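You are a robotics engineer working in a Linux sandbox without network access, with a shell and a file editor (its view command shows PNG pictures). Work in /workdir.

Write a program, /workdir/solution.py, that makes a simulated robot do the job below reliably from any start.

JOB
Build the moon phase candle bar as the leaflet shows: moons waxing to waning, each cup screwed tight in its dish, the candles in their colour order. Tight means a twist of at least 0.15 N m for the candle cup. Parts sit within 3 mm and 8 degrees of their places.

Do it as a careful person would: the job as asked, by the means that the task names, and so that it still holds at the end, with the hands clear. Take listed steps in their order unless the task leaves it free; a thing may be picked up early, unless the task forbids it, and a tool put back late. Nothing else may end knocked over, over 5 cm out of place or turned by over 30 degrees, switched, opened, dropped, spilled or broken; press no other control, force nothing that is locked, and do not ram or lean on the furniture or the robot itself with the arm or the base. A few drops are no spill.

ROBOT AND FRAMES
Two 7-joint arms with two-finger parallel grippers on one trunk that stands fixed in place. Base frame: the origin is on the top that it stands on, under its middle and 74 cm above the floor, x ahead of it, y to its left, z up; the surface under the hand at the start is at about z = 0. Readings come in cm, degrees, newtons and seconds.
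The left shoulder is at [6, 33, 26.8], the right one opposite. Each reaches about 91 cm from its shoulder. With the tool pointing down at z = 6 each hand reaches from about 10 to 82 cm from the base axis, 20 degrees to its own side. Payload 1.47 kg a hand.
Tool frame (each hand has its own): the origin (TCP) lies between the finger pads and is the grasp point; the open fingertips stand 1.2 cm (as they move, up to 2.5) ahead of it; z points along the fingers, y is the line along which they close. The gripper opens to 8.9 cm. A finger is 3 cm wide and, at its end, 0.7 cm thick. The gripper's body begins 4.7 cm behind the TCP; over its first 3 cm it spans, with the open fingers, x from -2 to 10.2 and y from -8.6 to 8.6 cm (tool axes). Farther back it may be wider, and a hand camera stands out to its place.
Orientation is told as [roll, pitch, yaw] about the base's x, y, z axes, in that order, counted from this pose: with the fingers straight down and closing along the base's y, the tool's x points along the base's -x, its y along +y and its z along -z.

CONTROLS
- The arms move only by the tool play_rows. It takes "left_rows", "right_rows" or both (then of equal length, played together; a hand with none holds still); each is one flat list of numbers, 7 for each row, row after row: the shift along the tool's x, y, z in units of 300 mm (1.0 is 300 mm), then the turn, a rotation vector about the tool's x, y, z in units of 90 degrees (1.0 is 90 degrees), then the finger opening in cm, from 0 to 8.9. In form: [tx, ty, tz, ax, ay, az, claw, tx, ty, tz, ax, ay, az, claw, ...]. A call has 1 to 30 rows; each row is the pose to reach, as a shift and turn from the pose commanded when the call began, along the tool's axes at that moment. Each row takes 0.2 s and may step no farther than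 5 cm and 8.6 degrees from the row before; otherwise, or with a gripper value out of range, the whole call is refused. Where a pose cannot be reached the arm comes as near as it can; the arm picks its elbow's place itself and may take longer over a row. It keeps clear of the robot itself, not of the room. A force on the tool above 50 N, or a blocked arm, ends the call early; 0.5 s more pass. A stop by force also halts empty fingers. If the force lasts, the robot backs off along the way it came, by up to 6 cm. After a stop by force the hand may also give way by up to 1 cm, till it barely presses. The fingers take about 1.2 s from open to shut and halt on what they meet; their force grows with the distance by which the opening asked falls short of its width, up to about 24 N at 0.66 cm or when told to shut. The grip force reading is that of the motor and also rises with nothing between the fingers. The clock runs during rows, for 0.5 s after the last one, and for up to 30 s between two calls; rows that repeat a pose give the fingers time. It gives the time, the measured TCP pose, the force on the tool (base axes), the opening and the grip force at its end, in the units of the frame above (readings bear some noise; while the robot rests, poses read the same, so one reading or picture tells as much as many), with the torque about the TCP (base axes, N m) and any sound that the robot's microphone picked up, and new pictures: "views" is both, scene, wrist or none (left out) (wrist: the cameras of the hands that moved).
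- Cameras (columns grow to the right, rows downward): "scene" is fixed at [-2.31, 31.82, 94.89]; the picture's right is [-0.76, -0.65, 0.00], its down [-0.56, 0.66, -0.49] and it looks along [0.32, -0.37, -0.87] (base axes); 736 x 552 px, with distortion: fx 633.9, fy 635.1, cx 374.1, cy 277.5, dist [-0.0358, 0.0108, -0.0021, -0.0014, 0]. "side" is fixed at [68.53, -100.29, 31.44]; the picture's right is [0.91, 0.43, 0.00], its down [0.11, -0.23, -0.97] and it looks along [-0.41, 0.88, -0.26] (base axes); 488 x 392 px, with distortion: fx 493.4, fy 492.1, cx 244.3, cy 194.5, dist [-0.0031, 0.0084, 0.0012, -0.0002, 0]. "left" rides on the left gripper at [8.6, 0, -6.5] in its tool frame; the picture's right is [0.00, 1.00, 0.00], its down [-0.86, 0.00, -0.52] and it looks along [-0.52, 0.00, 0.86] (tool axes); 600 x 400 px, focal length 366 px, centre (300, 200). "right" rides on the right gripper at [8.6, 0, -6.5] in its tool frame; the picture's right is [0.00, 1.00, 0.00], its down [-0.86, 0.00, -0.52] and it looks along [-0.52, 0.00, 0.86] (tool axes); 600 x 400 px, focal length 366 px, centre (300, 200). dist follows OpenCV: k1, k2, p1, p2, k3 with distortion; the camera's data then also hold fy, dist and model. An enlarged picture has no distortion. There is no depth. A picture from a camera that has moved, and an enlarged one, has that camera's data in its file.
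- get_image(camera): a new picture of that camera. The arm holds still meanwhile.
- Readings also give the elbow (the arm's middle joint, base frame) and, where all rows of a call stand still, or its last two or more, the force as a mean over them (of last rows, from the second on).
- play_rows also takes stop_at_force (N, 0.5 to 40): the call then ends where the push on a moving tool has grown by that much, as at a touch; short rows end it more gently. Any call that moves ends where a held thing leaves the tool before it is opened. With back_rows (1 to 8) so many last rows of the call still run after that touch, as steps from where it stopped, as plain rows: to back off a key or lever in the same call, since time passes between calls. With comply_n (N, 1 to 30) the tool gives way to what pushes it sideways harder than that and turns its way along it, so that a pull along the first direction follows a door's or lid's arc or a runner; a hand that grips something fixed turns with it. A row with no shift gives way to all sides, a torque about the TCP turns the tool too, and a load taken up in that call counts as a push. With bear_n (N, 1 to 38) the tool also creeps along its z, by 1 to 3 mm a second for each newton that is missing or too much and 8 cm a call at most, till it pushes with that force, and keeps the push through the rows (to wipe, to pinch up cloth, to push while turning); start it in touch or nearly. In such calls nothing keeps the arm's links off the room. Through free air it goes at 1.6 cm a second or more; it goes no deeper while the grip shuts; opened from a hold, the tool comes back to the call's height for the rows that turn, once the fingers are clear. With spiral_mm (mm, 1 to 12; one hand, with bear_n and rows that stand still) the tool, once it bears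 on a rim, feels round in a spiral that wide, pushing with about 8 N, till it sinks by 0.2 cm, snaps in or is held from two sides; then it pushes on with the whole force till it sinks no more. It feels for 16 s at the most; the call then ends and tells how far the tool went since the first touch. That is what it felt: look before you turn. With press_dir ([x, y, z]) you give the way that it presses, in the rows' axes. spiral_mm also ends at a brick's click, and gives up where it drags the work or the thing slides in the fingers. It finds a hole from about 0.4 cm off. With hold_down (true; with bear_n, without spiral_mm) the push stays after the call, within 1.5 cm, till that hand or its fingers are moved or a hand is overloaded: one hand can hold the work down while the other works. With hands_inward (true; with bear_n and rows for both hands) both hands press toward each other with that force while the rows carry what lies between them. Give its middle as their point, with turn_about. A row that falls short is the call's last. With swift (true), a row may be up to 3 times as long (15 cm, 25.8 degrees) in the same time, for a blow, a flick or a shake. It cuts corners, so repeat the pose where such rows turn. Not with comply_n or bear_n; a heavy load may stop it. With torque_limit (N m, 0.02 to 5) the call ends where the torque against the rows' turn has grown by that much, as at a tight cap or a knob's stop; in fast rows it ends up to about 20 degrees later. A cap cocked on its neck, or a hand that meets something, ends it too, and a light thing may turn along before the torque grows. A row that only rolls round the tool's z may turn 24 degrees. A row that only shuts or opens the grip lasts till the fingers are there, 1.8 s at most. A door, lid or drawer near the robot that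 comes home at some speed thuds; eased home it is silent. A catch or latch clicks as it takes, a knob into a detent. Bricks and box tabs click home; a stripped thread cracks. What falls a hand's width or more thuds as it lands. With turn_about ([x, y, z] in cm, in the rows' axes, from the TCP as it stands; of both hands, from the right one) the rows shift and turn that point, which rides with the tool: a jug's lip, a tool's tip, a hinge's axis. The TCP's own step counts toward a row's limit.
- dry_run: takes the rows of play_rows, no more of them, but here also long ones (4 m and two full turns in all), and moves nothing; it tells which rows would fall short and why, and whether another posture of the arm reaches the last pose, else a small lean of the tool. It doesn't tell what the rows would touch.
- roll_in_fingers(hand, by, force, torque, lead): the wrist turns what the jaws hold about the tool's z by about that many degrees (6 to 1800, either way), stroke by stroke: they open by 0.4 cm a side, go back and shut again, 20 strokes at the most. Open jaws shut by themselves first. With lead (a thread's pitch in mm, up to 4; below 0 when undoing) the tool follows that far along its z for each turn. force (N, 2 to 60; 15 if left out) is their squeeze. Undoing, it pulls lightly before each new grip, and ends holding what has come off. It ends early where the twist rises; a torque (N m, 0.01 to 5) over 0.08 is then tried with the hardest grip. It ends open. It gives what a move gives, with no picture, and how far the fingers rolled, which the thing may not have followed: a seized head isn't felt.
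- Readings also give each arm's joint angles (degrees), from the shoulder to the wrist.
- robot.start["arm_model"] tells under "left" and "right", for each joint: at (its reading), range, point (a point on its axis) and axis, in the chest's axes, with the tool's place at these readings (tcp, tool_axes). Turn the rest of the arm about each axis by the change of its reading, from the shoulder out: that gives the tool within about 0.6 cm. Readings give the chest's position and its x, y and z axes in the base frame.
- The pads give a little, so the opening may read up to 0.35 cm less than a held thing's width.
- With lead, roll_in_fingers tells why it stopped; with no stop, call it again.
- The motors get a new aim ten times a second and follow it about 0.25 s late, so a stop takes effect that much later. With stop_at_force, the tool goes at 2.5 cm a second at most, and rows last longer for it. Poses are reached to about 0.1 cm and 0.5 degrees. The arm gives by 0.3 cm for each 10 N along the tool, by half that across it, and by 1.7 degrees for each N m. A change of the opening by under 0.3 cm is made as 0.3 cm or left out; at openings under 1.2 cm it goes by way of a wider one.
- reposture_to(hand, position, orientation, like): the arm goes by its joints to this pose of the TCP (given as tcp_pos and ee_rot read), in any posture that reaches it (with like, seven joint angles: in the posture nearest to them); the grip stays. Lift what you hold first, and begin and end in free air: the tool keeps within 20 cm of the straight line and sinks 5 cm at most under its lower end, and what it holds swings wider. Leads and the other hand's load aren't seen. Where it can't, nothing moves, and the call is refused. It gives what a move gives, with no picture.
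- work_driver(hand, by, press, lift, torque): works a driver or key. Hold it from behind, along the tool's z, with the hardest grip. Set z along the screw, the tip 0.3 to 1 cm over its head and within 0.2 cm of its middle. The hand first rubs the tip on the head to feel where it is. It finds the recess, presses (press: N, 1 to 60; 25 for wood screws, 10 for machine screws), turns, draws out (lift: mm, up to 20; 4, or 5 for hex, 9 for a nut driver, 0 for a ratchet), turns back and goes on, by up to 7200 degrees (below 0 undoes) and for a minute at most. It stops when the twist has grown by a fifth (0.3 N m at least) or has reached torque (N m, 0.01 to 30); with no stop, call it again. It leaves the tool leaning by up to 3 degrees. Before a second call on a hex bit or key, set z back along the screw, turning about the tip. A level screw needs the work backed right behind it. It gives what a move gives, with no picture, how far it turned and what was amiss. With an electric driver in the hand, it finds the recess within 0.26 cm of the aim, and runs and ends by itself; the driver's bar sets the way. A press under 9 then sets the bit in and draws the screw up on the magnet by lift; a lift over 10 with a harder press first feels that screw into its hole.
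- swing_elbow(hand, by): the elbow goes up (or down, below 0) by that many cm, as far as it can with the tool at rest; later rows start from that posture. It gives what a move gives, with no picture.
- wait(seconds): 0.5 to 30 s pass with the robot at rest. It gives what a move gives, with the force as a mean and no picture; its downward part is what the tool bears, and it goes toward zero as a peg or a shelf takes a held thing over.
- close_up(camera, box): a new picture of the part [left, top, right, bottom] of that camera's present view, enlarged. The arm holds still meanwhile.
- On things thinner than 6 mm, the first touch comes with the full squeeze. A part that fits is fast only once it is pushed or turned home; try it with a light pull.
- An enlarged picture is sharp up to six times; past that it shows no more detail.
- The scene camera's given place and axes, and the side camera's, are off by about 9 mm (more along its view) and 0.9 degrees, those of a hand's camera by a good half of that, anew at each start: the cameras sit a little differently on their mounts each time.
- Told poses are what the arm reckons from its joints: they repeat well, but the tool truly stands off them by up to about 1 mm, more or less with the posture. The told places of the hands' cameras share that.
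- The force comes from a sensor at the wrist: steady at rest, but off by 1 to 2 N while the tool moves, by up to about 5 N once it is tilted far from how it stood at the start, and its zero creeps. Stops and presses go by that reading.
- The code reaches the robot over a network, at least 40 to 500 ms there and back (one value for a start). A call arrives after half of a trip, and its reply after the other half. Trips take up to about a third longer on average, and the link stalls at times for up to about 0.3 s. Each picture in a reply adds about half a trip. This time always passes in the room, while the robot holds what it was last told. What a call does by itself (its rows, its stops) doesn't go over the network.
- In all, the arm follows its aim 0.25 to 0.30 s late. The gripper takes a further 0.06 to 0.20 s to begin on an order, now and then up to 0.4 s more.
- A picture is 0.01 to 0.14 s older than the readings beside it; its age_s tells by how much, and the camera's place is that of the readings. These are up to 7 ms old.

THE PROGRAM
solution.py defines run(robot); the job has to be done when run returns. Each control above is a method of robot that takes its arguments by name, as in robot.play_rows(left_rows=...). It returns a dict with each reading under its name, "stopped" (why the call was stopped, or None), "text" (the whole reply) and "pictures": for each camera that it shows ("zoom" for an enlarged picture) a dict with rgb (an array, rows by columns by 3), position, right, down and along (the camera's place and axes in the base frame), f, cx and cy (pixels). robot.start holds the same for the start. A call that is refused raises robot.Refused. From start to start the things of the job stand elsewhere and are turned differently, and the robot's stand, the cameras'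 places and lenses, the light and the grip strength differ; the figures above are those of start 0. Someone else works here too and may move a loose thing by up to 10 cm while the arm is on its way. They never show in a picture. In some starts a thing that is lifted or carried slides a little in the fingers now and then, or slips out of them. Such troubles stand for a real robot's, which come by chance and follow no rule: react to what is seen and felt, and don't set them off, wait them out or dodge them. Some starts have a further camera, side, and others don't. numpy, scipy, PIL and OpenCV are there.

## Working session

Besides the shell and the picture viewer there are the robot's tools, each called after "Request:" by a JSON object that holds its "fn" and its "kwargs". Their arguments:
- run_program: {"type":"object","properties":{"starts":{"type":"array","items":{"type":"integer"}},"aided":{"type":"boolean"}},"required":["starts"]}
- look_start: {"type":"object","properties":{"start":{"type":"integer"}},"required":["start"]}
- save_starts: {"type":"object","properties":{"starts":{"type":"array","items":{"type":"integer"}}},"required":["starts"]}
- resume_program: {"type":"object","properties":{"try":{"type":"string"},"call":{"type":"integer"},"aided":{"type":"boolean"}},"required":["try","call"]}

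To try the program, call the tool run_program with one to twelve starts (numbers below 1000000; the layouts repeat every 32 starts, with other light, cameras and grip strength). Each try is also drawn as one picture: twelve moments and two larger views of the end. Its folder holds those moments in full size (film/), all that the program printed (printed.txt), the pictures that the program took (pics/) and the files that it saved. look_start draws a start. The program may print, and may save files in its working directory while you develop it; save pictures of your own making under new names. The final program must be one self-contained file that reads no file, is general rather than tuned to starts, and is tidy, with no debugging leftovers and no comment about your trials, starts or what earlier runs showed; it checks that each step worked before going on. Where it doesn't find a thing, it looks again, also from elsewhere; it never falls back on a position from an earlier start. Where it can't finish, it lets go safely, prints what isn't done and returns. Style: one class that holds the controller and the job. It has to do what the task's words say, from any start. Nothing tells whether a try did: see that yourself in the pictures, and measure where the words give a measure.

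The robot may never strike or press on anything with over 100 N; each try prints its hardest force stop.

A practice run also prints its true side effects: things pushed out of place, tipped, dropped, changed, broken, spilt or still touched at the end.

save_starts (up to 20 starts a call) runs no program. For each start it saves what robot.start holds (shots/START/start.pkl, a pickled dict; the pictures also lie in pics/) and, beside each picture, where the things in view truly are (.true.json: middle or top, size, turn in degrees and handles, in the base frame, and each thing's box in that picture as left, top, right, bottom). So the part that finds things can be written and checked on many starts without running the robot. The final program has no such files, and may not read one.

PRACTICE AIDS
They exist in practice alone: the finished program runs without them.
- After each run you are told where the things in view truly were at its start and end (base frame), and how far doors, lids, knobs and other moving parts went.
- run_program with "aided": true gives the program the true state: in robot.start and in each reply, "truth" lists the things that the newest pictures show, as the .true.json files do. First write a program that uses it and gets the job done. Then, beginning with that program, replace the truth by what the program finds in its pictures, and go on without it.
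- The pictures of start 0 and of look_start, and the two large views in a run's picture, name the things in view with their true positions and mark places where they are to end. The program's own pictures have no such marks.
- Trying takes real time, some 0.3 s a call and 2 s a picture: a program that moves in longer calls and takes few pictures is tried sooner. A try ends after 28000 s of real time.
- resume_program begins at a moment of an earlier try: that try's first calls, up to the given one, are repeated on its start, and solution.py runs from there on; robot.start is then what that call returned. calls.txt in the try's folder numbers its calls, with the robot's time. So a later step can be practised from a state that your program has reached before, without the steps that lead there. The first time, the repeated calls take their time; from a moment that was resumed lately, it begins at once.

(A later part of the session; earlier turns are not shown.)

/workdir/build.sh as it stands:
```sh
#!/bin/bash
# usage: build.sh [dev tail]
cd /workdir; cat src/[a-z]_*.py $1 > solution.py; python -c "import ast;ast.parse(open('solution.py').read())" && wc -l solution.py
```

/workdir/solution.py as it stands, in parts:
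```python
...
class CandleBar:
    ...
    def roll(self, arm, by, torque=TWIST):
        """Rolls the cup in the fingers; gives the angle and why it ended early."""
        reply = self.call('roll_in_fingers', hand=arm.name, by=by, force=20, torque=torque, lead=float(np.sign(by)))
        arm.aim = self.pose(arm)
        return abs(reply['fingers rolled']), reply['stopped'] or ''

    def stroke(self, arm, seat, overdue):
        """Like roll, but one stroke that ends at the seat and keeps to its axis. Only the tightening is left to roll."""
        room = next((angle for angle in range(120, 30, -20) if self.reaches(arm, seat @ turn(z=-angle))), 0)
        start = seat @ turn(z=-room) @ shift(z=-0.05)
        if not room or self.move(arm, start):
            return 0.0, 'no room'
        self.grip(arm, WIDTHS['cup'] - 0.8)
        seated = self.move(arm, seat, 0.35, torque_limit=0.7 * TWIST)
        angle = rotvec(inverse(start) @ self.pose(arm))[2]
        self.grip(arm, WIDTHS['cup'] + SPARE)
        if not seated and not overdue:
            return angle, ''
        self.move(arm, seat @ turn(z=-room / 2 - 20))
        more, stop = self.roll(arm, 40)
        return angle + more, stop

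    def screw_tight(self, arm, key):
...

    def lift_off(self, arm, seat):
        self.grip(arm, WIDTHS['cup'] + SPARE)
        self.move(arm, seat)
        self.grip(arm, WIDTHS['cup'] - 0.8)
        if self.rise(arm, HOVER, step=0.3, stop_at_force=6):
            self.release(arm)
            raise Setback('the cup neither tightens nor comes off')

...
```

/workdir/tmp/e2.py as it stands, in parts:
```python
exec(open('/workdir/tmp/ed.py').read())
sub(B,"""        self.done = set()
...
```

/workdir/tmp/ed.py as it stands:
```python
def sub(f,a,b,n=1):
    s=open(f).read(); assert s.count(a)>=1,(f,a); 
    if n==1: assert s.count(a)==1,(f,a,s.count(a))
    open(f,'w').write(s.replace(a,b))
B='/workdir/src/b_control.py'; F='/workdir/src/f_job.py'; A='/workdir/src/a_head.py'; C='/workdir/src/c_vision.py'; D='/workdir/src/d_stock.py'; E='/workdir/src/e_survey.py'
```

```bash
cd /workdir; cat > tmp/e3.py <<'EOF'
exec(open('/workdir/tmp/ed.py').read())
sub(F,"""        return angle + more, stop
""","""        return angle + (0 if overdue else more), stop
""")
sub(F,'''        """Like roll, but one stroke that ends at the seat and keeps to its axis. Only the tightening is left to roll."""
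''','''        """Like roll, but for a cramped arm: one stroke that keeps to the stud's axis and ends at the seat.

        Only the tightening is left to roll. Once that is overdue, it is tried after each stroke and adds nothing to the angle.
        """
''')
sub(F,"""    def lift_off(self, arm, seat):
""","""    def lift_off(self, arm, seat):
        \"\"\"Takes a cup off its stud with a light pull.\"\"\"
""")
EOF
python tmp/e3.py; ./build.sh; cp -r src tmp/src_054; grep -n "open(\|pickle\|truth\|import \|print(\|TODO\|start [0-9]" solution.py; awk 'length>140' solution.py | wc -l; python - <<'EOF'
import ast,re
s=open('/workdir/solution.py').read(); t=ast.parse(s)
names=[n.name for n in ast.walk(t) if isinstance(n,ast.FunctionDef)]+[x.id for n in t.body if isinstance(n,ast.Assign) for x in n.targets if isinstance(x,ast.Name)]
print('unused:',[n for n in names if len(re.findall(r'\b'+n+r'\b',s))<2]); print([n.name for n in t.body if isinstance(n,ast.ClassDef)])
print([l.strip() for l in s.split('\n') if '#' in l and '-----' not in l])
import importlib.util; sp=importlib.util.spec_from_file_location('s','/workdir/solution.py'); m=importlib.util.module_from_spec(sp); sp.loader.exec_module(m); print('imports fine')
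EOF
sed -n '/    def roll(/,/    def stage(/p' solution.py
```

```text
1548 solution.py
6:from contextlib import suppress
7:from itertools import product
8:from types import SimpleNamespace
10:import cv2
11:import numpy as np
12:from scipy.optimize import least_squares
13:from scipy.spatial.transform import Rotation
1502:                print(f'{key[0]} {key[1] + 1}: {setback}')
1536:        print('Not done: ' + ', '.join(missing) if missing else 'The candle bar is built.')
1543:            print(f'Giving up: {reason}')
3
unused: ['__init__']
['Setback', 'Blocked', 'CandleBar']
["COLUMN_GUARD = np.array([1.8, 0, 6.1, 6.3])  # the robot keeps its fingers out of about this sphere at each column's foot", 'self.turned = {}  # how far each cup has been screwed that is on its stud but not yet tight']
imports fine
    def roll(self, arm, by, torque=TWIST):
        """Rolls the cup in the fingers; gives the angle and why it ended early."""
        reply = self.call('roll_in_fingers', hand=arm.name, by=by, force=20, torque=torque, lead=float(np.sign(by)))
        arm.aim = self.pose(arm)
        return abs(reply['fingers rolled']), reply['stopped'] or ''

    def stroke(self, arm, seat, overdue):
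        """Like roll, but for a cramped arm: one stroke that keeps to the stud's axis and ends at the seat.

        Only the tightening is left to roll. Once that is overdue, it is tried after each stroke and adds nothing to the angle.
        """
        room = next((angle for angle in range(120, 30, -20) if self.reaches(arm, seat @ turn(z=-angle))), 0)
        start = seat @ turn(z=-room) @ shift(z=-0.05)
        if not room or self.move(arm, start):
            return 0.0, 'no room'
        self.grip(arm, WIDTHS['cup'] - 0.8)
        seated = self.move(arm, seat, 0.35, torque_limit=0.7 * TWIST)
        angle = rotvec(inverse(start) @ self.pose(arm))[2]
        self.grip(arm, WIDTHS['cup'] + SPARE)
        if not seated and not overdue:
            return angle, ''
        self.move(arm, seat @ turn(z=-room / 2 - 20))
        more, stop = self.roll(arm, 40)
        return angle + (0 if overdue else more), stop

    def screw_tight(self, arm, key):
        """Turns the cup on its stud till the twist rises at the thread's end; if it does not, the cup is lifted off again."""
        seat, posture = arm.aim, self.joints(arm)
        cramped = key in self.turned or abs(posture[4]) > 100
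        rolled = self.turned.get(key, 0.0)
        self.grip(arm, WIDTHS['cup'] + SPARE)
        for _ in range(45):
            angle, stop = self.stroke(arm, seat, rolled > 1150) if cramped else self.roll(arm, 1700 - rolled)
            rolled = self.turned[key] = rolled + angle
            if 'twist' in stop or rolled > 1600:
                break
            if stop and cramped:
                self.misses.append((arm, posture))
                raise Setback('the arm has no room to screw the cup')
            cramped = cramped or bool(stop)
        tight = 'twist' in stop and rolled > 900
        if not tight:
            if 'twist' in stop:
                self.turned[key] -= self.roll(arm, -rolled - 180, 2 * TWIST)[0]
            self.lift_off(arm, seat)
        del self.turned[key]
        return tight

    def lift_off(self, arm, seat):
        """Takes a cup off its stud with a light pull."""
        self.grip(arm, WIDTHS['cup'] + SPARE)
        self.move(arm, seat)
        self.grip(arm, WIDTHS['cup'] - 0.8)
        if self.rise(arm, HOVER, step=0.3, stop_at_force=6):
            self.release(arm)
            raise Setback('the cup neither tightens nor comes off')

    def return_to(self, cup):
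        """Readies the handier arm for a cup that was left on its stud, as if it had just let go of it."""
        self.map_obstacles()
        load = self.in_hand(cup, next(self.grasps(cup))[1][0])
        arm = min(self.arms, key=lambda arm: self.plan_setting(arm, load, self.variants(cup), True)[0])
        self.grip(arm, span(load) + SPARE)
        arm.load, arm.source = load, cup
        return arm

    def stage(self, part, transfer):
```

Request:
{"fn": "run_program", "kwargs": {"starts": [160,161,162,164,166,168,170,172,175,177]}}

```text
start 160: the program ran to its end; ended at 1601 s after 794 calls; force stops 0; side effects: none; picture: runs/054_start160/film.png
truly, at the start (base frame, cm): candle bar middle [26.5, -11.5, 1.7], turned -88.0 degrees; crescent moon middle [39.4, 4.6, 4.1], turned -85.0 degrees; half moon middle [38.5, -46.5, 4.1], turned 90.0 degrees; gibbous moon middle [38.5, 15.8, 4.1], turned -85.0 degrees; full moon middle [38.9, 10.7, 4.1], turned -85.0 degrees; gibbous moon middle [38.5, -40.6, 4.1], turned -90.0 degrees; half moon middle [39.8, 0.1, 4.1], turned 95.0 degrees; crescent moon middle [38.5, -33.6, 4.1], turned -90.0 degrees; drip dish middle [38.8, 28.7, 0.6], turned -113.0 degrees; drip dish middle [11.7, -20.6, 0.6], turned -16.0 degrees; drip dish middle [46.4, -43.7, 0.6], turned 52.0 degrees; drip dish middle [32.5, -60.0, 0.6], turned 168.0 degrees; chime candle middle [39.8, -18.8, 5.6], turned -92.0 degrees; chime candle middle [40.0, -13.6, 5.6], turned -92.0 degrees; chime candle middle [39.5, -24.0, 5.6], turned -92.0 degrees; chime candle middle [40.2, -8.4, 5.6], turned -92.0 degrees
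truly, at the end (base frame, cm): candle bar middle [26.5, -11.4, 1.7], turned -88.0 degrees; crescent moon middle [29.5, 5.6, 4.3], turned -88.0 degrees; half moon middle [30.5, -22.3, 4.3], turned 92.0 degrees; gibbous moon middle [29.9, -6.0, 4.3], turned -89.0 degrees; full moon middle [30.1, -11.3, 4.3], turned -89.0 degrees; gibbous moon middle [30.3, -16.5, 4.3], turned 92.0 degrees; half moon middle [29.7, -0.2, 4.3], turned -88.0 degrees; crescent moon middle [30.7, -28.1, 4.3], turned 92.0 degrees; drip dish middle [23.6, 3.5, 2.7], turned -126.0 degrees; drip dish middle [24.0, -6.5, 2.7], turned 61.0 degrees; drip dish middle [24.3, -16.5, 2.7], turned 54.0 degrees; drip dish middle [24.6, -26.4, 2.7], turned -86.0 degrees; chime candle middle [23.6, 3.5, 8.9], turned -105.0 degrees; chime candle middle [23.9, -6.5, 8.9], turned -106.0 degrees; chime candle middle [24.2, -16.5, 8.9], turned -60.0 degrees; chime candle middle [24.6, -26.5, 8.9], turned 59.0 degrees
cup 2: the cup is not in the hand
The candle bar is built.

start 161: the program ran to its end; ended at 1491 s after 757 calls; force stops 0; side effects: none; picture: runs/054_start161/film.png
truly, at the start (base frame, cm): candle bar middle [27.2, 15.2, 1.7], turned -88.0 degrees; crescent moon middle [39.3, 37.8, 4.1], turned -87.0 degrees; half moon middle [38.9, -17.9, 4.1], turned 83.0 degrees; gibbous moon middle [38.7, 49.0, 4.1], turned -87.0 degrees; full moon middle [38.9, 43.9, 4.1], turned -87.0 degrees; gibbous moon middle [39.7, -12.1, 4.1], turned -97.0 degrees; half moon middle [39.5, 33.3, 4.1], turned 93.0 degrees; crescent moon middle [40.5, -5.1, 4.1], turned -97.0 degrees; drip dish middle [21.6, 65.0, 0.6], turned 67.0 degrees; drip dish middle [28.7, 45.8, 0.6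], turned -13.0 degrees; drip dish middle [9.7, 5.0, 0.6], turned -126.0 degrees; drip dish middle [38.8, -29.9, 0.6], turned 42.0 degrees; chime candle middle [43.9, 12.4, 5.6], turned -79.0 degrees; chime candle middle [42.9, 17.5, 5.6], turned -79.0 degrees; chime candle middle [45.0, 7.3, 5.6], turned -79.0 degrees; chime candle middle [41.9, 22.6, 5.6], turned -79.0 degrees
truly, at the end (base frame, cm): candle bar middle [27.1, 15.2, 1.7], turned -88.0 degrees; crescent moon middle [30.1, 32.2, 4.3], turned -88.0 degrees; half moon middle [31.1, 4.3, 4.3], turned 92.0 degrees; gibbous moon middle [30.5, 20.6, 4.3], turned -88.0 degrees; full moon middle [30.7, 15.3, 4.3], turned 92.0 degrees; gibbous moon middle [30.9, 10.1, 4.3], turned 92.0 degrees; half moon middle [30.3, 26.4, 4.3], turned -88.0 degrees; crescent moon middle [31.4, -1.5, 4.3], turned 92.0 degrees; drip dish middle [24.2, 30.1, 2.7], turned -7.0 degrees; drip dish middle [24.6, 20.1, 2.7], turned -41.0 degrees; drip dish middle [24.9, 10.1, 2.7], turned 27.0 degrees; drip dish middle [25.3, 0.2, 2.7], turned 2.0 degrees; chime candle middle [24.1, 30.1, 8.9], turned -32.0 degrees; chime candle middle [24.5, 20.1, 8.9], turned -47.0 degrees; chime candle middle [24.9, 10.1, 8.9], turned -77.0 degrees; chime candle middle [25.3, 0.2, 8.9], turned -122.0 degrees
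The candle bar is built.

start 162: the program ran to its end; ended at 1653 s after 680 calls; force stops 0; side effects: none; picture: runs/054_start162/film.png
truly, at the start (base frame, cm): candle bar middle [15.0, -4.6, 1.7], turned 99.0 degrees; crescent moon middle [40.0, 14.4, 4.1], turned -95.0 degrees; half moon middle [28.9, -32.4, 4.1], turned 93.0 degrees; gibbous moon middle [41.0, 25.5, 4.1], turned -95.0 degrees; full moon middle [40.5, 20.5, 4.1], turned -95.0 degrees; gibbous moon middle [28.6, -26.6, 4.1], turned -87.0 degrees; half moon middle [39.7, 9.9, 4.1], turned 85.0 degrees; crescent moon middle [28.2, -19.6, 4.1], turned -87.0 degrees; drip dish middle [43.2, 37.9, 0.6], turned 178.0 degrees; drip dish middle [29.8, -7.7, 0.6], turned -20.0 degrees; drip dish middle [24.4, -50.0, 0.6], turned 46.0 degrees; drip dish middle [20.3, -35.7, 0.6], turned 169.0 degrees; chime candle middle [40.0, -9.4, 5.6], turned -101.0 degrees; chime candle middle [40.9, -4.3, 5.6], turned -101.0 degrees; chime candle middle [39.0, -14.5, 5.6], turned -101.0 degrees; chime candle middle [41.9, 0.8, 5.6], turned -101.0 degrees
truly, at the end (base frame, cm): candle bar middle [15.0, -4.5, 1.7], turned 99.0 degrees; crescent moon middle [8.8, 11.5, 4.3], turned -81.0 degrees; gibbous moon middle [10.6, 0.0, 4.3], turned -80.0 degrees; full moon middle [11.4, -5.1, 4.3], turned -81.0 degrees; gibbous moon middle [12.3, -10.3, 4.3], turned 99.0 degrees; half moon middle [9.7, 5.8, 4.3], turned -81.0 degrees; crescent moon middle [14.1, -21.8, 4.3], turned 99.0 degrees; drip dish middle [15.0, 10.7, 2.7], turned -173.0 degrees; drip dish middle [16.6, 0.8, 2.7], turned -51.0 degrees; drip dish middle [19.7, -18.9, 2.7], turned 70.0 degrees; drip dish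 middle [18.2, -9.1, 2.7], turned -136.0 degrees; chime candle middle [19.8, -19.0, 8.9], turned 44.0 degrees; chime candle middle [18.2, -9.1, 8.9], turned -106.0 degrees; chime candle middle [16.5, 0.8, 8.9], turned -61.0 degrees; chime candle middle [14.9, 10.6, 8.9], turned -76.0 degrees; candle cup middle [15.0, 10.6, 4.0], turned 0.0 degrees
The candle bar is built.

start 164: the program ran to its end; ended at 1952 s after 837 calls; force stops 0; side effects: none; picture: runs/054_start164/film.png
truly, at the start (base frame, cm): candle bar middle [26.4, 25.4, 1.7], turned -89.0 degrees; crescent moon middle [36.8, 46.1, 4.1], turned -89.0 degrees; half moon middle [40.9, -8.6, 4.1], turned 95.0 degrees; gibbous moon middle [36.6, 57.3, 4.1], turned -89.0 degrees; full moon middle [36.7, 52.2, 4.1], turned -89.0 degrees; gibbous moon middle [40.4, -2.7, 4.1], turned -85.0 degrees; half moon middle [36.8, 41.6, 4.1], turned 91.0 degrees; crescent moon middle [39.8, 4.3, 4.1], turned -85.0 degrees; drip dish middle [47.0, 68.8, 0.6], turned -111.0 degrees; drip dish middle [11.7, 59.1, 0.6], turned 9.0 degrees; drip dish middle [13.2, 16.9, 0.6], turned -35.0 degrees; drip dish middle [13.7, 2.1, 0.6], turned -179.0 degrees; chime candle middle [41.8, 23.3, 5.6], turned -88.0 degrees; chime candle middle [41.7, 28.5, 5.6], turned -88.0 degrees; chime candle middle [42.0, 18.1, 5.6], turned -88.0 degrees; chime candle middle [41.5, 33.7, 5.6], turned -88.0 degrees
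truly, at the end (base frame, cm): candle bar middle [26.5, 25.4, 1.7], turned -89.0 degrees; crescent moon middle [29.7, 42.4, 4.3], turned -89.0 degrees; half moon middle [30.3, 14.4, 4.3], turned 91.0 degrees; gibbous moon middle [30.0, 30.7, 4.3], turned -89.0 degrees; full moon middle [30.1, 25.5, 4.3], turned 91.0 degrees; gibbous moon middle [30.2, 20.3, 4.3], turned 91.0 degrees; half moon middle [29.8, 36.5, 4.3], turned -89.0 degrees; crescent moon middle [30.5, 8.7, 4.3], turned 91.0 degrees; drip dish middle [23.8, 40.4, 2.7], turned 145.0 degrees; drip dish middle [24.0, 30.3, 2.7], turned -67.0 degrees; drip dish middle [24.3, 20.3, 2.7], turned 24.0 degrees; drip dish middle [24.5, 10.3, 2.7], turned 17.0 degrees; chime candle middle [23.8, 40.4, 8.9], turned -162.0 degrees; chime candle middle [24.0, 30.3, 8.9], turned -42.0 degrees; chime candle middle [24.2, 20.4, 8.9], turned -103.0 degrees; chime candle middle [24.4, 10.4, 8.9], turned -132.0 degrees
dish 1: the dish is not in the hand
The candle bar is built.

start 166: the program ran to its end; ended at 1473 s after 734 calls; force stops 0; side effects: none; picture: runs/054_start166/film.png
truly, at the start (base frame, cm): candle bar middle [23.0, -19.9, 1.7], turned -89.0 degrees; crescent moon middle [33.5, 1.6, 4.1], turned -90.0 degrees; half moon middle [39.6, -51.4, 4.1], turned 93.0 degrees; gibbous moon middle [33.5, 12.8, 4.1], turned -90.0 degrees; full moon middle [33.5, 7.8, 4.1], turned -90.0 degrees; gibbous moon middle [39.3, -45.5, 4.1], turned -87.0 degrees; half moon middle [33.5, -2.9, 4.1], turned 90.0 degrees; crescent moon middle [38.9, -38.6, 4.1], turned -87.0 degrees; drip dish middle [9.3, 19.9, 0.6], turned 165.0 degrees; drip dish middle [3.8, -18.4, 0.6],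 turned -162.0 degrees; drip dish middle [7.3, -50.2, 0.6], turned 57.0 degrees; drip dish middle [13.7, -61.4, 0.6], turned -161.0 degrees; chime candle middle [36.6, -23.4, 5.6], turned -100.0 degrees; chime candle middle [37.6, -18.3, 5.6], turned -100.0 degrees; chime candle middle [35.7, -28.5, 5.6], turned -100.0 degrees; chime candle middle [38.5, -13.2, 5.6], turned -100.0 degrees
truly, at the end (base frame, cm): candle bar middle [22.8, -19.8, 1.7], turned -89.0 degrees; crescent moon middle [26.2, -2.9, 4.3], turned -89.0 degrees; half moon middle [26.5, -30.8, 4.3], turned 90.0 degrees; gibbous moon middle [26.3, -14.5, 4.3], turned -90.0 degrees; full moon middle [26.4, -19.8, 4.3], turned -89.0 degrees; gibbous moon middle [26.5, -25.0, 4.3], turned 91.0 degrees; half moon middle [26.3, -8.7, 4.3], turned -89.0 degrees; crescent moon middle [26.6, -36.6, 4.3], turned 91.0 degrees; drip dish middle [20.2, -4.8, 2.7], turned 61.0 degrees; drip dish middle [20.3, -14.8, 2.7], turned 65.0 degrees; drip dish middle [20.5, -24.8, 2.7], turned 147.0 degrees; drip dish middle [20.6, -34.8, 2.7], turned 109.0 degrees; chime candle middle [20.2, -4.8, 8.9], turned -114.0 degrees; chime candle middle [20.3, -14.8, 8.9], turned -129.0 degrees; chime candle middle [20.5, -24.8, 8.9], turned -84.0 degrees; chime candle middle [20.6, -34.8, 8.9], turned -175.0 degrees
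The candle bar is built.

start 168: the program ran to its end; ended at 1374 s after 657 calls; force stops 0; side effects: none; picture: runs/054_start168/film.png
truly, at the start (base frame, cm): candle bar middle [27.2, -2.4, 1.7], turned -91.0 degrees; crescent moon middle [38.3, 16.8, 4.1], turned -95.0 degrees; half moon middle [39.1, -36.5, 4.1], turned 95.0 degrees; gibbous moon middle [39.3, 28.0, 4.1], turned -95.0 degrees; full moon middle [38.8, 23.0, 4.1], turned -95.0 degrees; gibbous moon middle [38.6, -30.6, 4.1], turned -85.0 degrees; half moon middle [37.9, 12.4, 4.1], turned 85.0 degrees; crescent moon middle [37.9, -23.6, 4.1], turned -85.0 degrees; drip dish middle [14.5, 12.9, 0.6], turned 106.0 degrees; drip dish middle [20.7, 31.5, 0.6], turned 106.0 degrees; drip dish middle [8.9, -22.2, 0.6], turned -1.0 degrees; drip dish middle [53.5, -28.6, 0.6], turned -51.0 degrees; chime candle middle [39.9, -8.6, 5.6], turned -84.0 degrees; chime candle middle [39.4, -3.4, 5.6], turned -84.0 degrees; chime candle middle [40.4, -13.8, 5.6], turned -84.0 degrees; chime candle middle [38.9, 1.7, 5.6], turned -84.0 degrees
truly, at the end (base frame, cm): candle bar middle [27.1, -2.3, 1.7], turned -91.0 degrees; crescent moon middle [30.9, 14.5, 4.3], turned -91.0 degrees; half moon middle [30.5, -13.4, 4.3], turned 89.0 degrees; gibbous moon middle [30.7, 2.9, 4.3], turned -91.0 degrees; full moon middle [30.7, -2.4, 4.3], turned -91.0 degrees; gibbous moon middle [30.6, -7.6, 4.3], turned 89.0 degrees; half moon middle [30.8, 8.7, 4.3], turned -92.0 degrees; crescent moon middle [30.4, -19.2, 4.3], turned 89.0 degrees; drip dish middle [24.8, 2.8, 2.7], turned 76.0 degrees; drip dish middle [24.9, 12.7, 2.7], turned -44.0 degrees; drip dish middle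 [24.6, -7.2, 2.7], turned 118.0 degrees; drip dish middle [24.5, -17.2, 2.7], turned 23.0 degrees; chime candle middle [24.9, 12.7, 8.9], turned -98.0 degrees; chime candle middle [24.7, 2.7, 8.9], turned -114.0 degrees; chime candle middle [24.6, -7.3, 8.9], turned -85.0 degrees; chime candle middle [24.5, -17.3, 8.9], turned -86.0 degrees
dish 3: the dish is not in the hand
The candle bar is built.

start 170: the program ran to its end; ended at 1626 s after 738 calls; force stops 0; side effects: none; picture: runs/054_start170/film.png
truly, at the start (base frame, cm): candle bar middle [25.5, -25.8, 1.7], turned -90.0 degrees; crescent moon middle [37.9, -4.9, 4.1], turned -86.0 degrees; half moon middle [39.0, -59.0, 4.1], turned 95.0 degrees; gibbous moon middle [37.1, 6.2, 4.1], turned -86.0 degrees; full moon middle [37.5, 1.2, 4.1], turned -86.0 degrees; gibbous moon middle [38.4, -53.1, 4.1], turned -85.0 degrees; half moon middle [38.2, -9.4, 4.1], turned 94.0 degrees; crescent moon middle [37.8, -46.1, 4.1], turned -85.0 degrees; drip dish middle [40.0, 15.2, 0.6], turned 97.0 degrees; drip dish middle [46.0, -9.1, 0.6], turned 6.0 degrees; drip dish middle [23.0, -57.1, 0.6], turned 56.0 degrees; drip dish middle [8.8, -44.3, 0.6], turned 138.0 degrees; chime candle middle [41.7, -29.0, 5.6], turned -95.0 degrees; chime candle middle [42.2, -23.8, 5.6], turned -95.0 degrees; chime candle middle [41.3, -34.1, 5.6], turned -95.0 degrees; chime candle middle [42.7, -18.6, 5.6], turned -95.0 degrees
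truly, at the end (base frame, cm): candle bar middle [25.1, -26.3, 1.7], turned -90.0 degrees; crescent moon middle [28.7, -9.4, 4.3], turned -90.0 degrees; half moon middle [28.8, -37.3, 4.3], turned 90.0 degrees; gibbous moon middle [28.7, -21.0, 4.3], turned -89.0 degrees; full moon middle [28.7, -26.3, 4.3], turned -90.0 degrees; gibbous moon middle [28.7, -31.5, 4.3], turned 90.0 degrees; half moon middle [28.7, -15.2, 4.3], turned -90.0 degrees; crescent moon middle [28.8, -43.1, 4.3], turned 90.0 degrees; drip dish middle [22.7, -11.3, 2.7], turned 37.0 degrees; drip dish middle [22.7, -21.3, 2.7], turned 171.0 degrees; drip dish middle [22.8, -41.3, 2.7], turned 116.0 degrees; drip dish middle [22.8, -31.3, 2.7], turned -133.0 degrees; chime candle middle [22.6, -11.3, 8.9], turned -124.0 degrees; chime candle middle [22.7, -21.3, 8.9], turned -6.0 degrees; chime candle middle [22.7, -31.3, 8.9], turned -8.0 degrees; chime candle middle [22.8, -41.3, 8.9], turned -110.0 degrees
The candle bar is built.

start 172: the program ran to its end; ended at 1483 s after 717 calls; force stops 0; side effects: none; picture: runs/054_start172/film.png
truly, at the start (base frame, cm): candle bar middle [25.8, -26.6, 1.7], turned -89.0 degrees; crescent moon middle [39.5, 0.6, 4.1], turned -88.0 degrees; half moon middle [37.1, -57.1, 4.1], turned 87.0 degrees; gibbous moon middle [39.1, 11.8, 4.1], turned -88.0 degrees; full moon middle [39.3, 6.8, 4.1], turned -88.0 degrees; gibbous moon middle [37.4, -51.2, 4.1], turned -93.0 degrees; half moon middle [39.7, -3.9, 4.1], turned 92.0 degrees; crescent moon middle [37.8, -44.2, 4.1], turned -93.0 degrees; drip dish middle [24.7, 12.3, 0.6], turned 48.0 degrees; drip dish middle [9.5, -2.7, 0.6], turned -15.0 degrees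; drip dish middle [12.5, -43.5, 0.6], turned -79.0 degrees; drip dish middle [26.4, -61.0, 0.6], turned -83.0 degrees; chime candle middle [40.2, -29.6, 5.6], turned -90.0 degrees; chime candle middle [40.2, -24.4, 5.6], turned -90.0 degrees; chime candle middle [40.2, -34.8, 5.6], turned -90.0 degrees; chime candle middle [40.2, -19.2, 5.6], turned -90.0 degrees
truly, at the end (base frame, cm): candle bar middle [25.9, -26.6, 1.7], turned -89.0 degrees; crescent moon middle [29.1, -9.7, 4.3], turned -89.0 degrees; half moon middle [29.7, -37.6, 4.3], turned 91.0 degrees; gibbous moon middle [29.3, -21.3, 4.3], turned -89.0 degrees; full moon middle [29.5, -26.5, 4.3], turned -89.0 degrees; gibbous moon middle [29.6, -31.8, 4.3], turned 91.0 degrees; half moon middle [29.2, -15.5, 4.3], turned -89.0 degrees; crescent moon middle [29.9, -43.4, 4.3], turned 91.0 degrees; drip dish middle [23.2, -11.7, 2.7], turned -26.0 degrees; drip dish middle [23.4, -21.7, 2.7], turned 16.0 degrees; drip dish middle [23.7, -31.7, 2.7], turned -33.0 degrees; drip dish middle [23.9, -41.6, 2.7], turned -22.0 degrees; chime candle middle [23.1, -11.7, 8.9], turned -119.0 degrees; chime candle middle [23.3, -21.7, 8.9], turned -28.0 degrees; chime candle middle [23.6, -31.7, 8.9], turned -88.0 degrees; chime candle middle [23.9, -41.6, 8.9], turned 46.0 degrees
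The candle bar is built.

start 175: the program ran to its end; ended at 1507 s after 574 calls; force stops 0; side effects: none; picture: runs/054_start175/film.png
truly, at the start (base frame, cm): candle bar middle [27.3, 8.0, 1.7], turned -88.0 degrees; crescent moon middle [38.5, 26.6, 4.1], turned -90.0 degrees; half moon middle [38.5, -26.4, 4.1], turned 90.0 degrees; gibbous moon middle [38.5, 37.8, 4.1], turned -90.0 degrees; full moon middle [38.5, 32.8, 4.1], turned -90.0 degrees; gibbous moon middle [38.5, -20.6, 4.1], turned -90.0 degrees; half moon middle [38.5, 22.2, 4.1], turned 90.0 degrees; crescent moon middle [38.5, -13.6, 4.1], turned -90.0 degrees; drip dish middle [11.4, 14.4, 0.6], turned -36.0 degrees; drip dish middle [52.4, 38.0, 0.6], turned -107.0 degrees; drip dish middle [13.1, 0.3, 0.6], turned -73.0 degrees; drip dish middle [47.9, -31.2, 0.6], turned -75.0 degrees; chime candle middle [40.6, 2.4, 5.6], turned -78.0 degrees; chime candle middle [39.5, 7.5, 5.6], turned -78.0 degrees; chime candle middle [41.7, -2.7, 5.6], turned -78.0 degrees; chime candle middle [38.4, 12.6, 5.6], turned -78.0 degrees
truly, at the end (base frame, cm): candle bar middle [26.8, 6.4, 1.7], turned -88.0 degrees; crescent moon middle [30.0, 23.4, 4.3], turned -89.0 degrees; half moon middle [30.7, -4.5, 4.3], turned 92.0 degrees; gibbous moon middle [30.3, 11.8, 4.3], turned -88.0 degrees; full moon middle [30.4, 6.5, 4.3], turned 92.0 degrees; gibbous moon middle [30.6, 1.3, 4.3], turned 92.0 degrees; half moon middle [30.1, 17.6, 4.3], turned -89.0 degrees; crescent moon middle [30.9, -10.3, 4.3], turned 92.0 degrees; drip dish middle [24.3, 11.4, 2.7], turned -55.0 degrees; drip dish middle [24.1, 21.4, 2.7], turned -151.0 degrees; drip dish middle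 [24.6, 1.4, 2.7], turned 123.0 degrees; drip dish middle [24.9, -8.6, 2.7], turned -60.0 degrees; chime candle middle [24.1, 21.4, 8.9], turned -74.0 degrees; chime candle middle [24.3, 11.4, 8.9], turned -105.0 degrees; chime candle middle [24.6, 1.4, 8.9], turned -61.0 degrees; chime candle middle [24.8, -8.7, 8.9], turned -91.0 degrees
The candle bar is built.

start 177: the program ran to its end; ended at 2251 s after 900 calls; force stops 0; side effects: none; picture: runs/054_start177/film.png
truly, at the start (base frame, cm): candle bar middle [27.1, -7.6, 1.7], turned -89.0 degrees; crescent moon middle [38.5, 1.6, 4.1], turned -90.0 degrees; half moon middle [36.9, -51.8, 4.1], turned 92.0 degrees; gibbous moon middle [38.5, 12.8, 4.1], turned -90.0 degrees; full moon middle [38.5, 7.8, 4.1], turned -90.0 degrees; gibbous moon middle [36.7, -46.0, 4.1], turned -88.0 degrees; half moon middle [38.5, -2.9, 4.1], turned 90.0 degrees; crescent moon middle [36.4, -39.0, 4.1], turned -88.0 degrees; drip dish middle [25.8, 26.9, 0.6], turned 124.0 degrees; drip dish middle [52.6, 3.8, 0.6], turned 99.0 degrees; drip dish middle [13.0, -21.8, 0.6], turned -117.0 degrees; drip dish middle [32.5, -62.9, 0.6], turned -37.0 degrees; chime candle middle [39.6, -24.4, 5.6], turned -92.0 degrees; chime candle middle [39.8, -19.2, 5.6], turned -92.0 degrees; chime candle middle [39.5, -29.6, 5.6], turned -92.0 degrees; chime candle middle [40.0, -14.0, 5.6], turned -92.0 degrees
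truly, at the end (base frame, cm): candle bar middle [26.9, -7.7, 1.7], turned -89.0 degrees; crescent moon middle [30.2, 9.2, 4.3], turned -89.0 degrees; half moon middle [30.7, -18.7, 4.3], turned 91.0 degrees; gibbous moon middle [30.4, -2.3, 4.3], turned -89.0 degrees; full moon middle [30.5, -7.6, 4.3], turned -89.0 degrees; gibbous moon middle [30.6, -12.8, 4.3], turned 91.0 degrees; half moon middle [30.3, 3.4, 4.3], turned -89.0 degrees; crescent moon middle [30.8, -24.5, 4.3], turned 91.0 degrees; drip dish middle [24.2, 7.2, 2.7], turned 64.0 degrees; drip dish middle [24.5, -2.7, 2.7], turned 40.0 degrees; drip dish middle [24.5, -12.7, 2.7], turned -27.0 degrees; drip dish middle [24.8, -22.7, 2.7], turned -121.0 degrees; chime candle middle [24.2, 7.2, 8.9], turned -106.0 degrees; chime candle middle [24.4, -2.8, 8.9], turned -106.0 degrees; chime candle middle [24.6, -12.8, 8.9], turned -60.0 degrees; chime candle middle [24.8, -22.7, 8.9], turned -120.0 degrees
cup 1: the cup is not in the hand
cup 1: the arm was stopped on its way
cup 4: the arm was stopped on its way
The candle bar is built.
```

```bash
cd /workdir; ls runs/054_start162/pics | grep -v json | tail -9 | tr '\n' ' '; cat > tmp/m.py <<'EOF'
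import glob,cv2,numpy as np
ims=[]
for n in (160,161,162,164,166,168,170,172,175,177):
    P=sorted(glob.glob(f'runs/054_start{n}/pics/*.png'),key=lambda p:int(p.split('/')[-1].split('_')[0]))[-8:]
    def score(p):
        im=cv2.imread(p).astype(float)+4; b,g,r=im[...,0],im[...,1],im[...,2]
        return min(((g>1.25*r)&(g>1.2*b)).sum(),((b>1.5*r)&(b>1.2*g)).sum(),(r>2.2*g).sum())**.3*((r>2*b)&(g>1.5*b)).sum()
    hi=P[1::2]; p=max(hi,key=score); im=cv2.imread(p); cv2.putText(im,str(n),(8,28),0,1,(255,255,255),2); ims.append(im)
    if n==162: cv2.imwrite('tmp/w.png',np.vstack([np.hstack([cv2.imread(p) for p in P[i:i+4]]) for i in (0,4)])[::1,::1])
ims+= [np.zeros_like(ims[0])]*2
cv2.imwrite('tmp/v.png',np.vstack([np.hstack(ims[i:i+3]) for i in range(0,12,3)]))
EOF
python tmp/m.py; grep -n -i "stop\|left the" runs/054_start177/calls.txt | head; head -3 runs/054_start177/calls.txt
```

```text
716_right.png 719_right.png 722_right.png 725_right.png 728_right.png 731_right.png 734_right.png 738_right.png 741_right.png 1 2.6 s reposture_to
2 5.5 s reposture_to
3 9.8 s reposture_to
```

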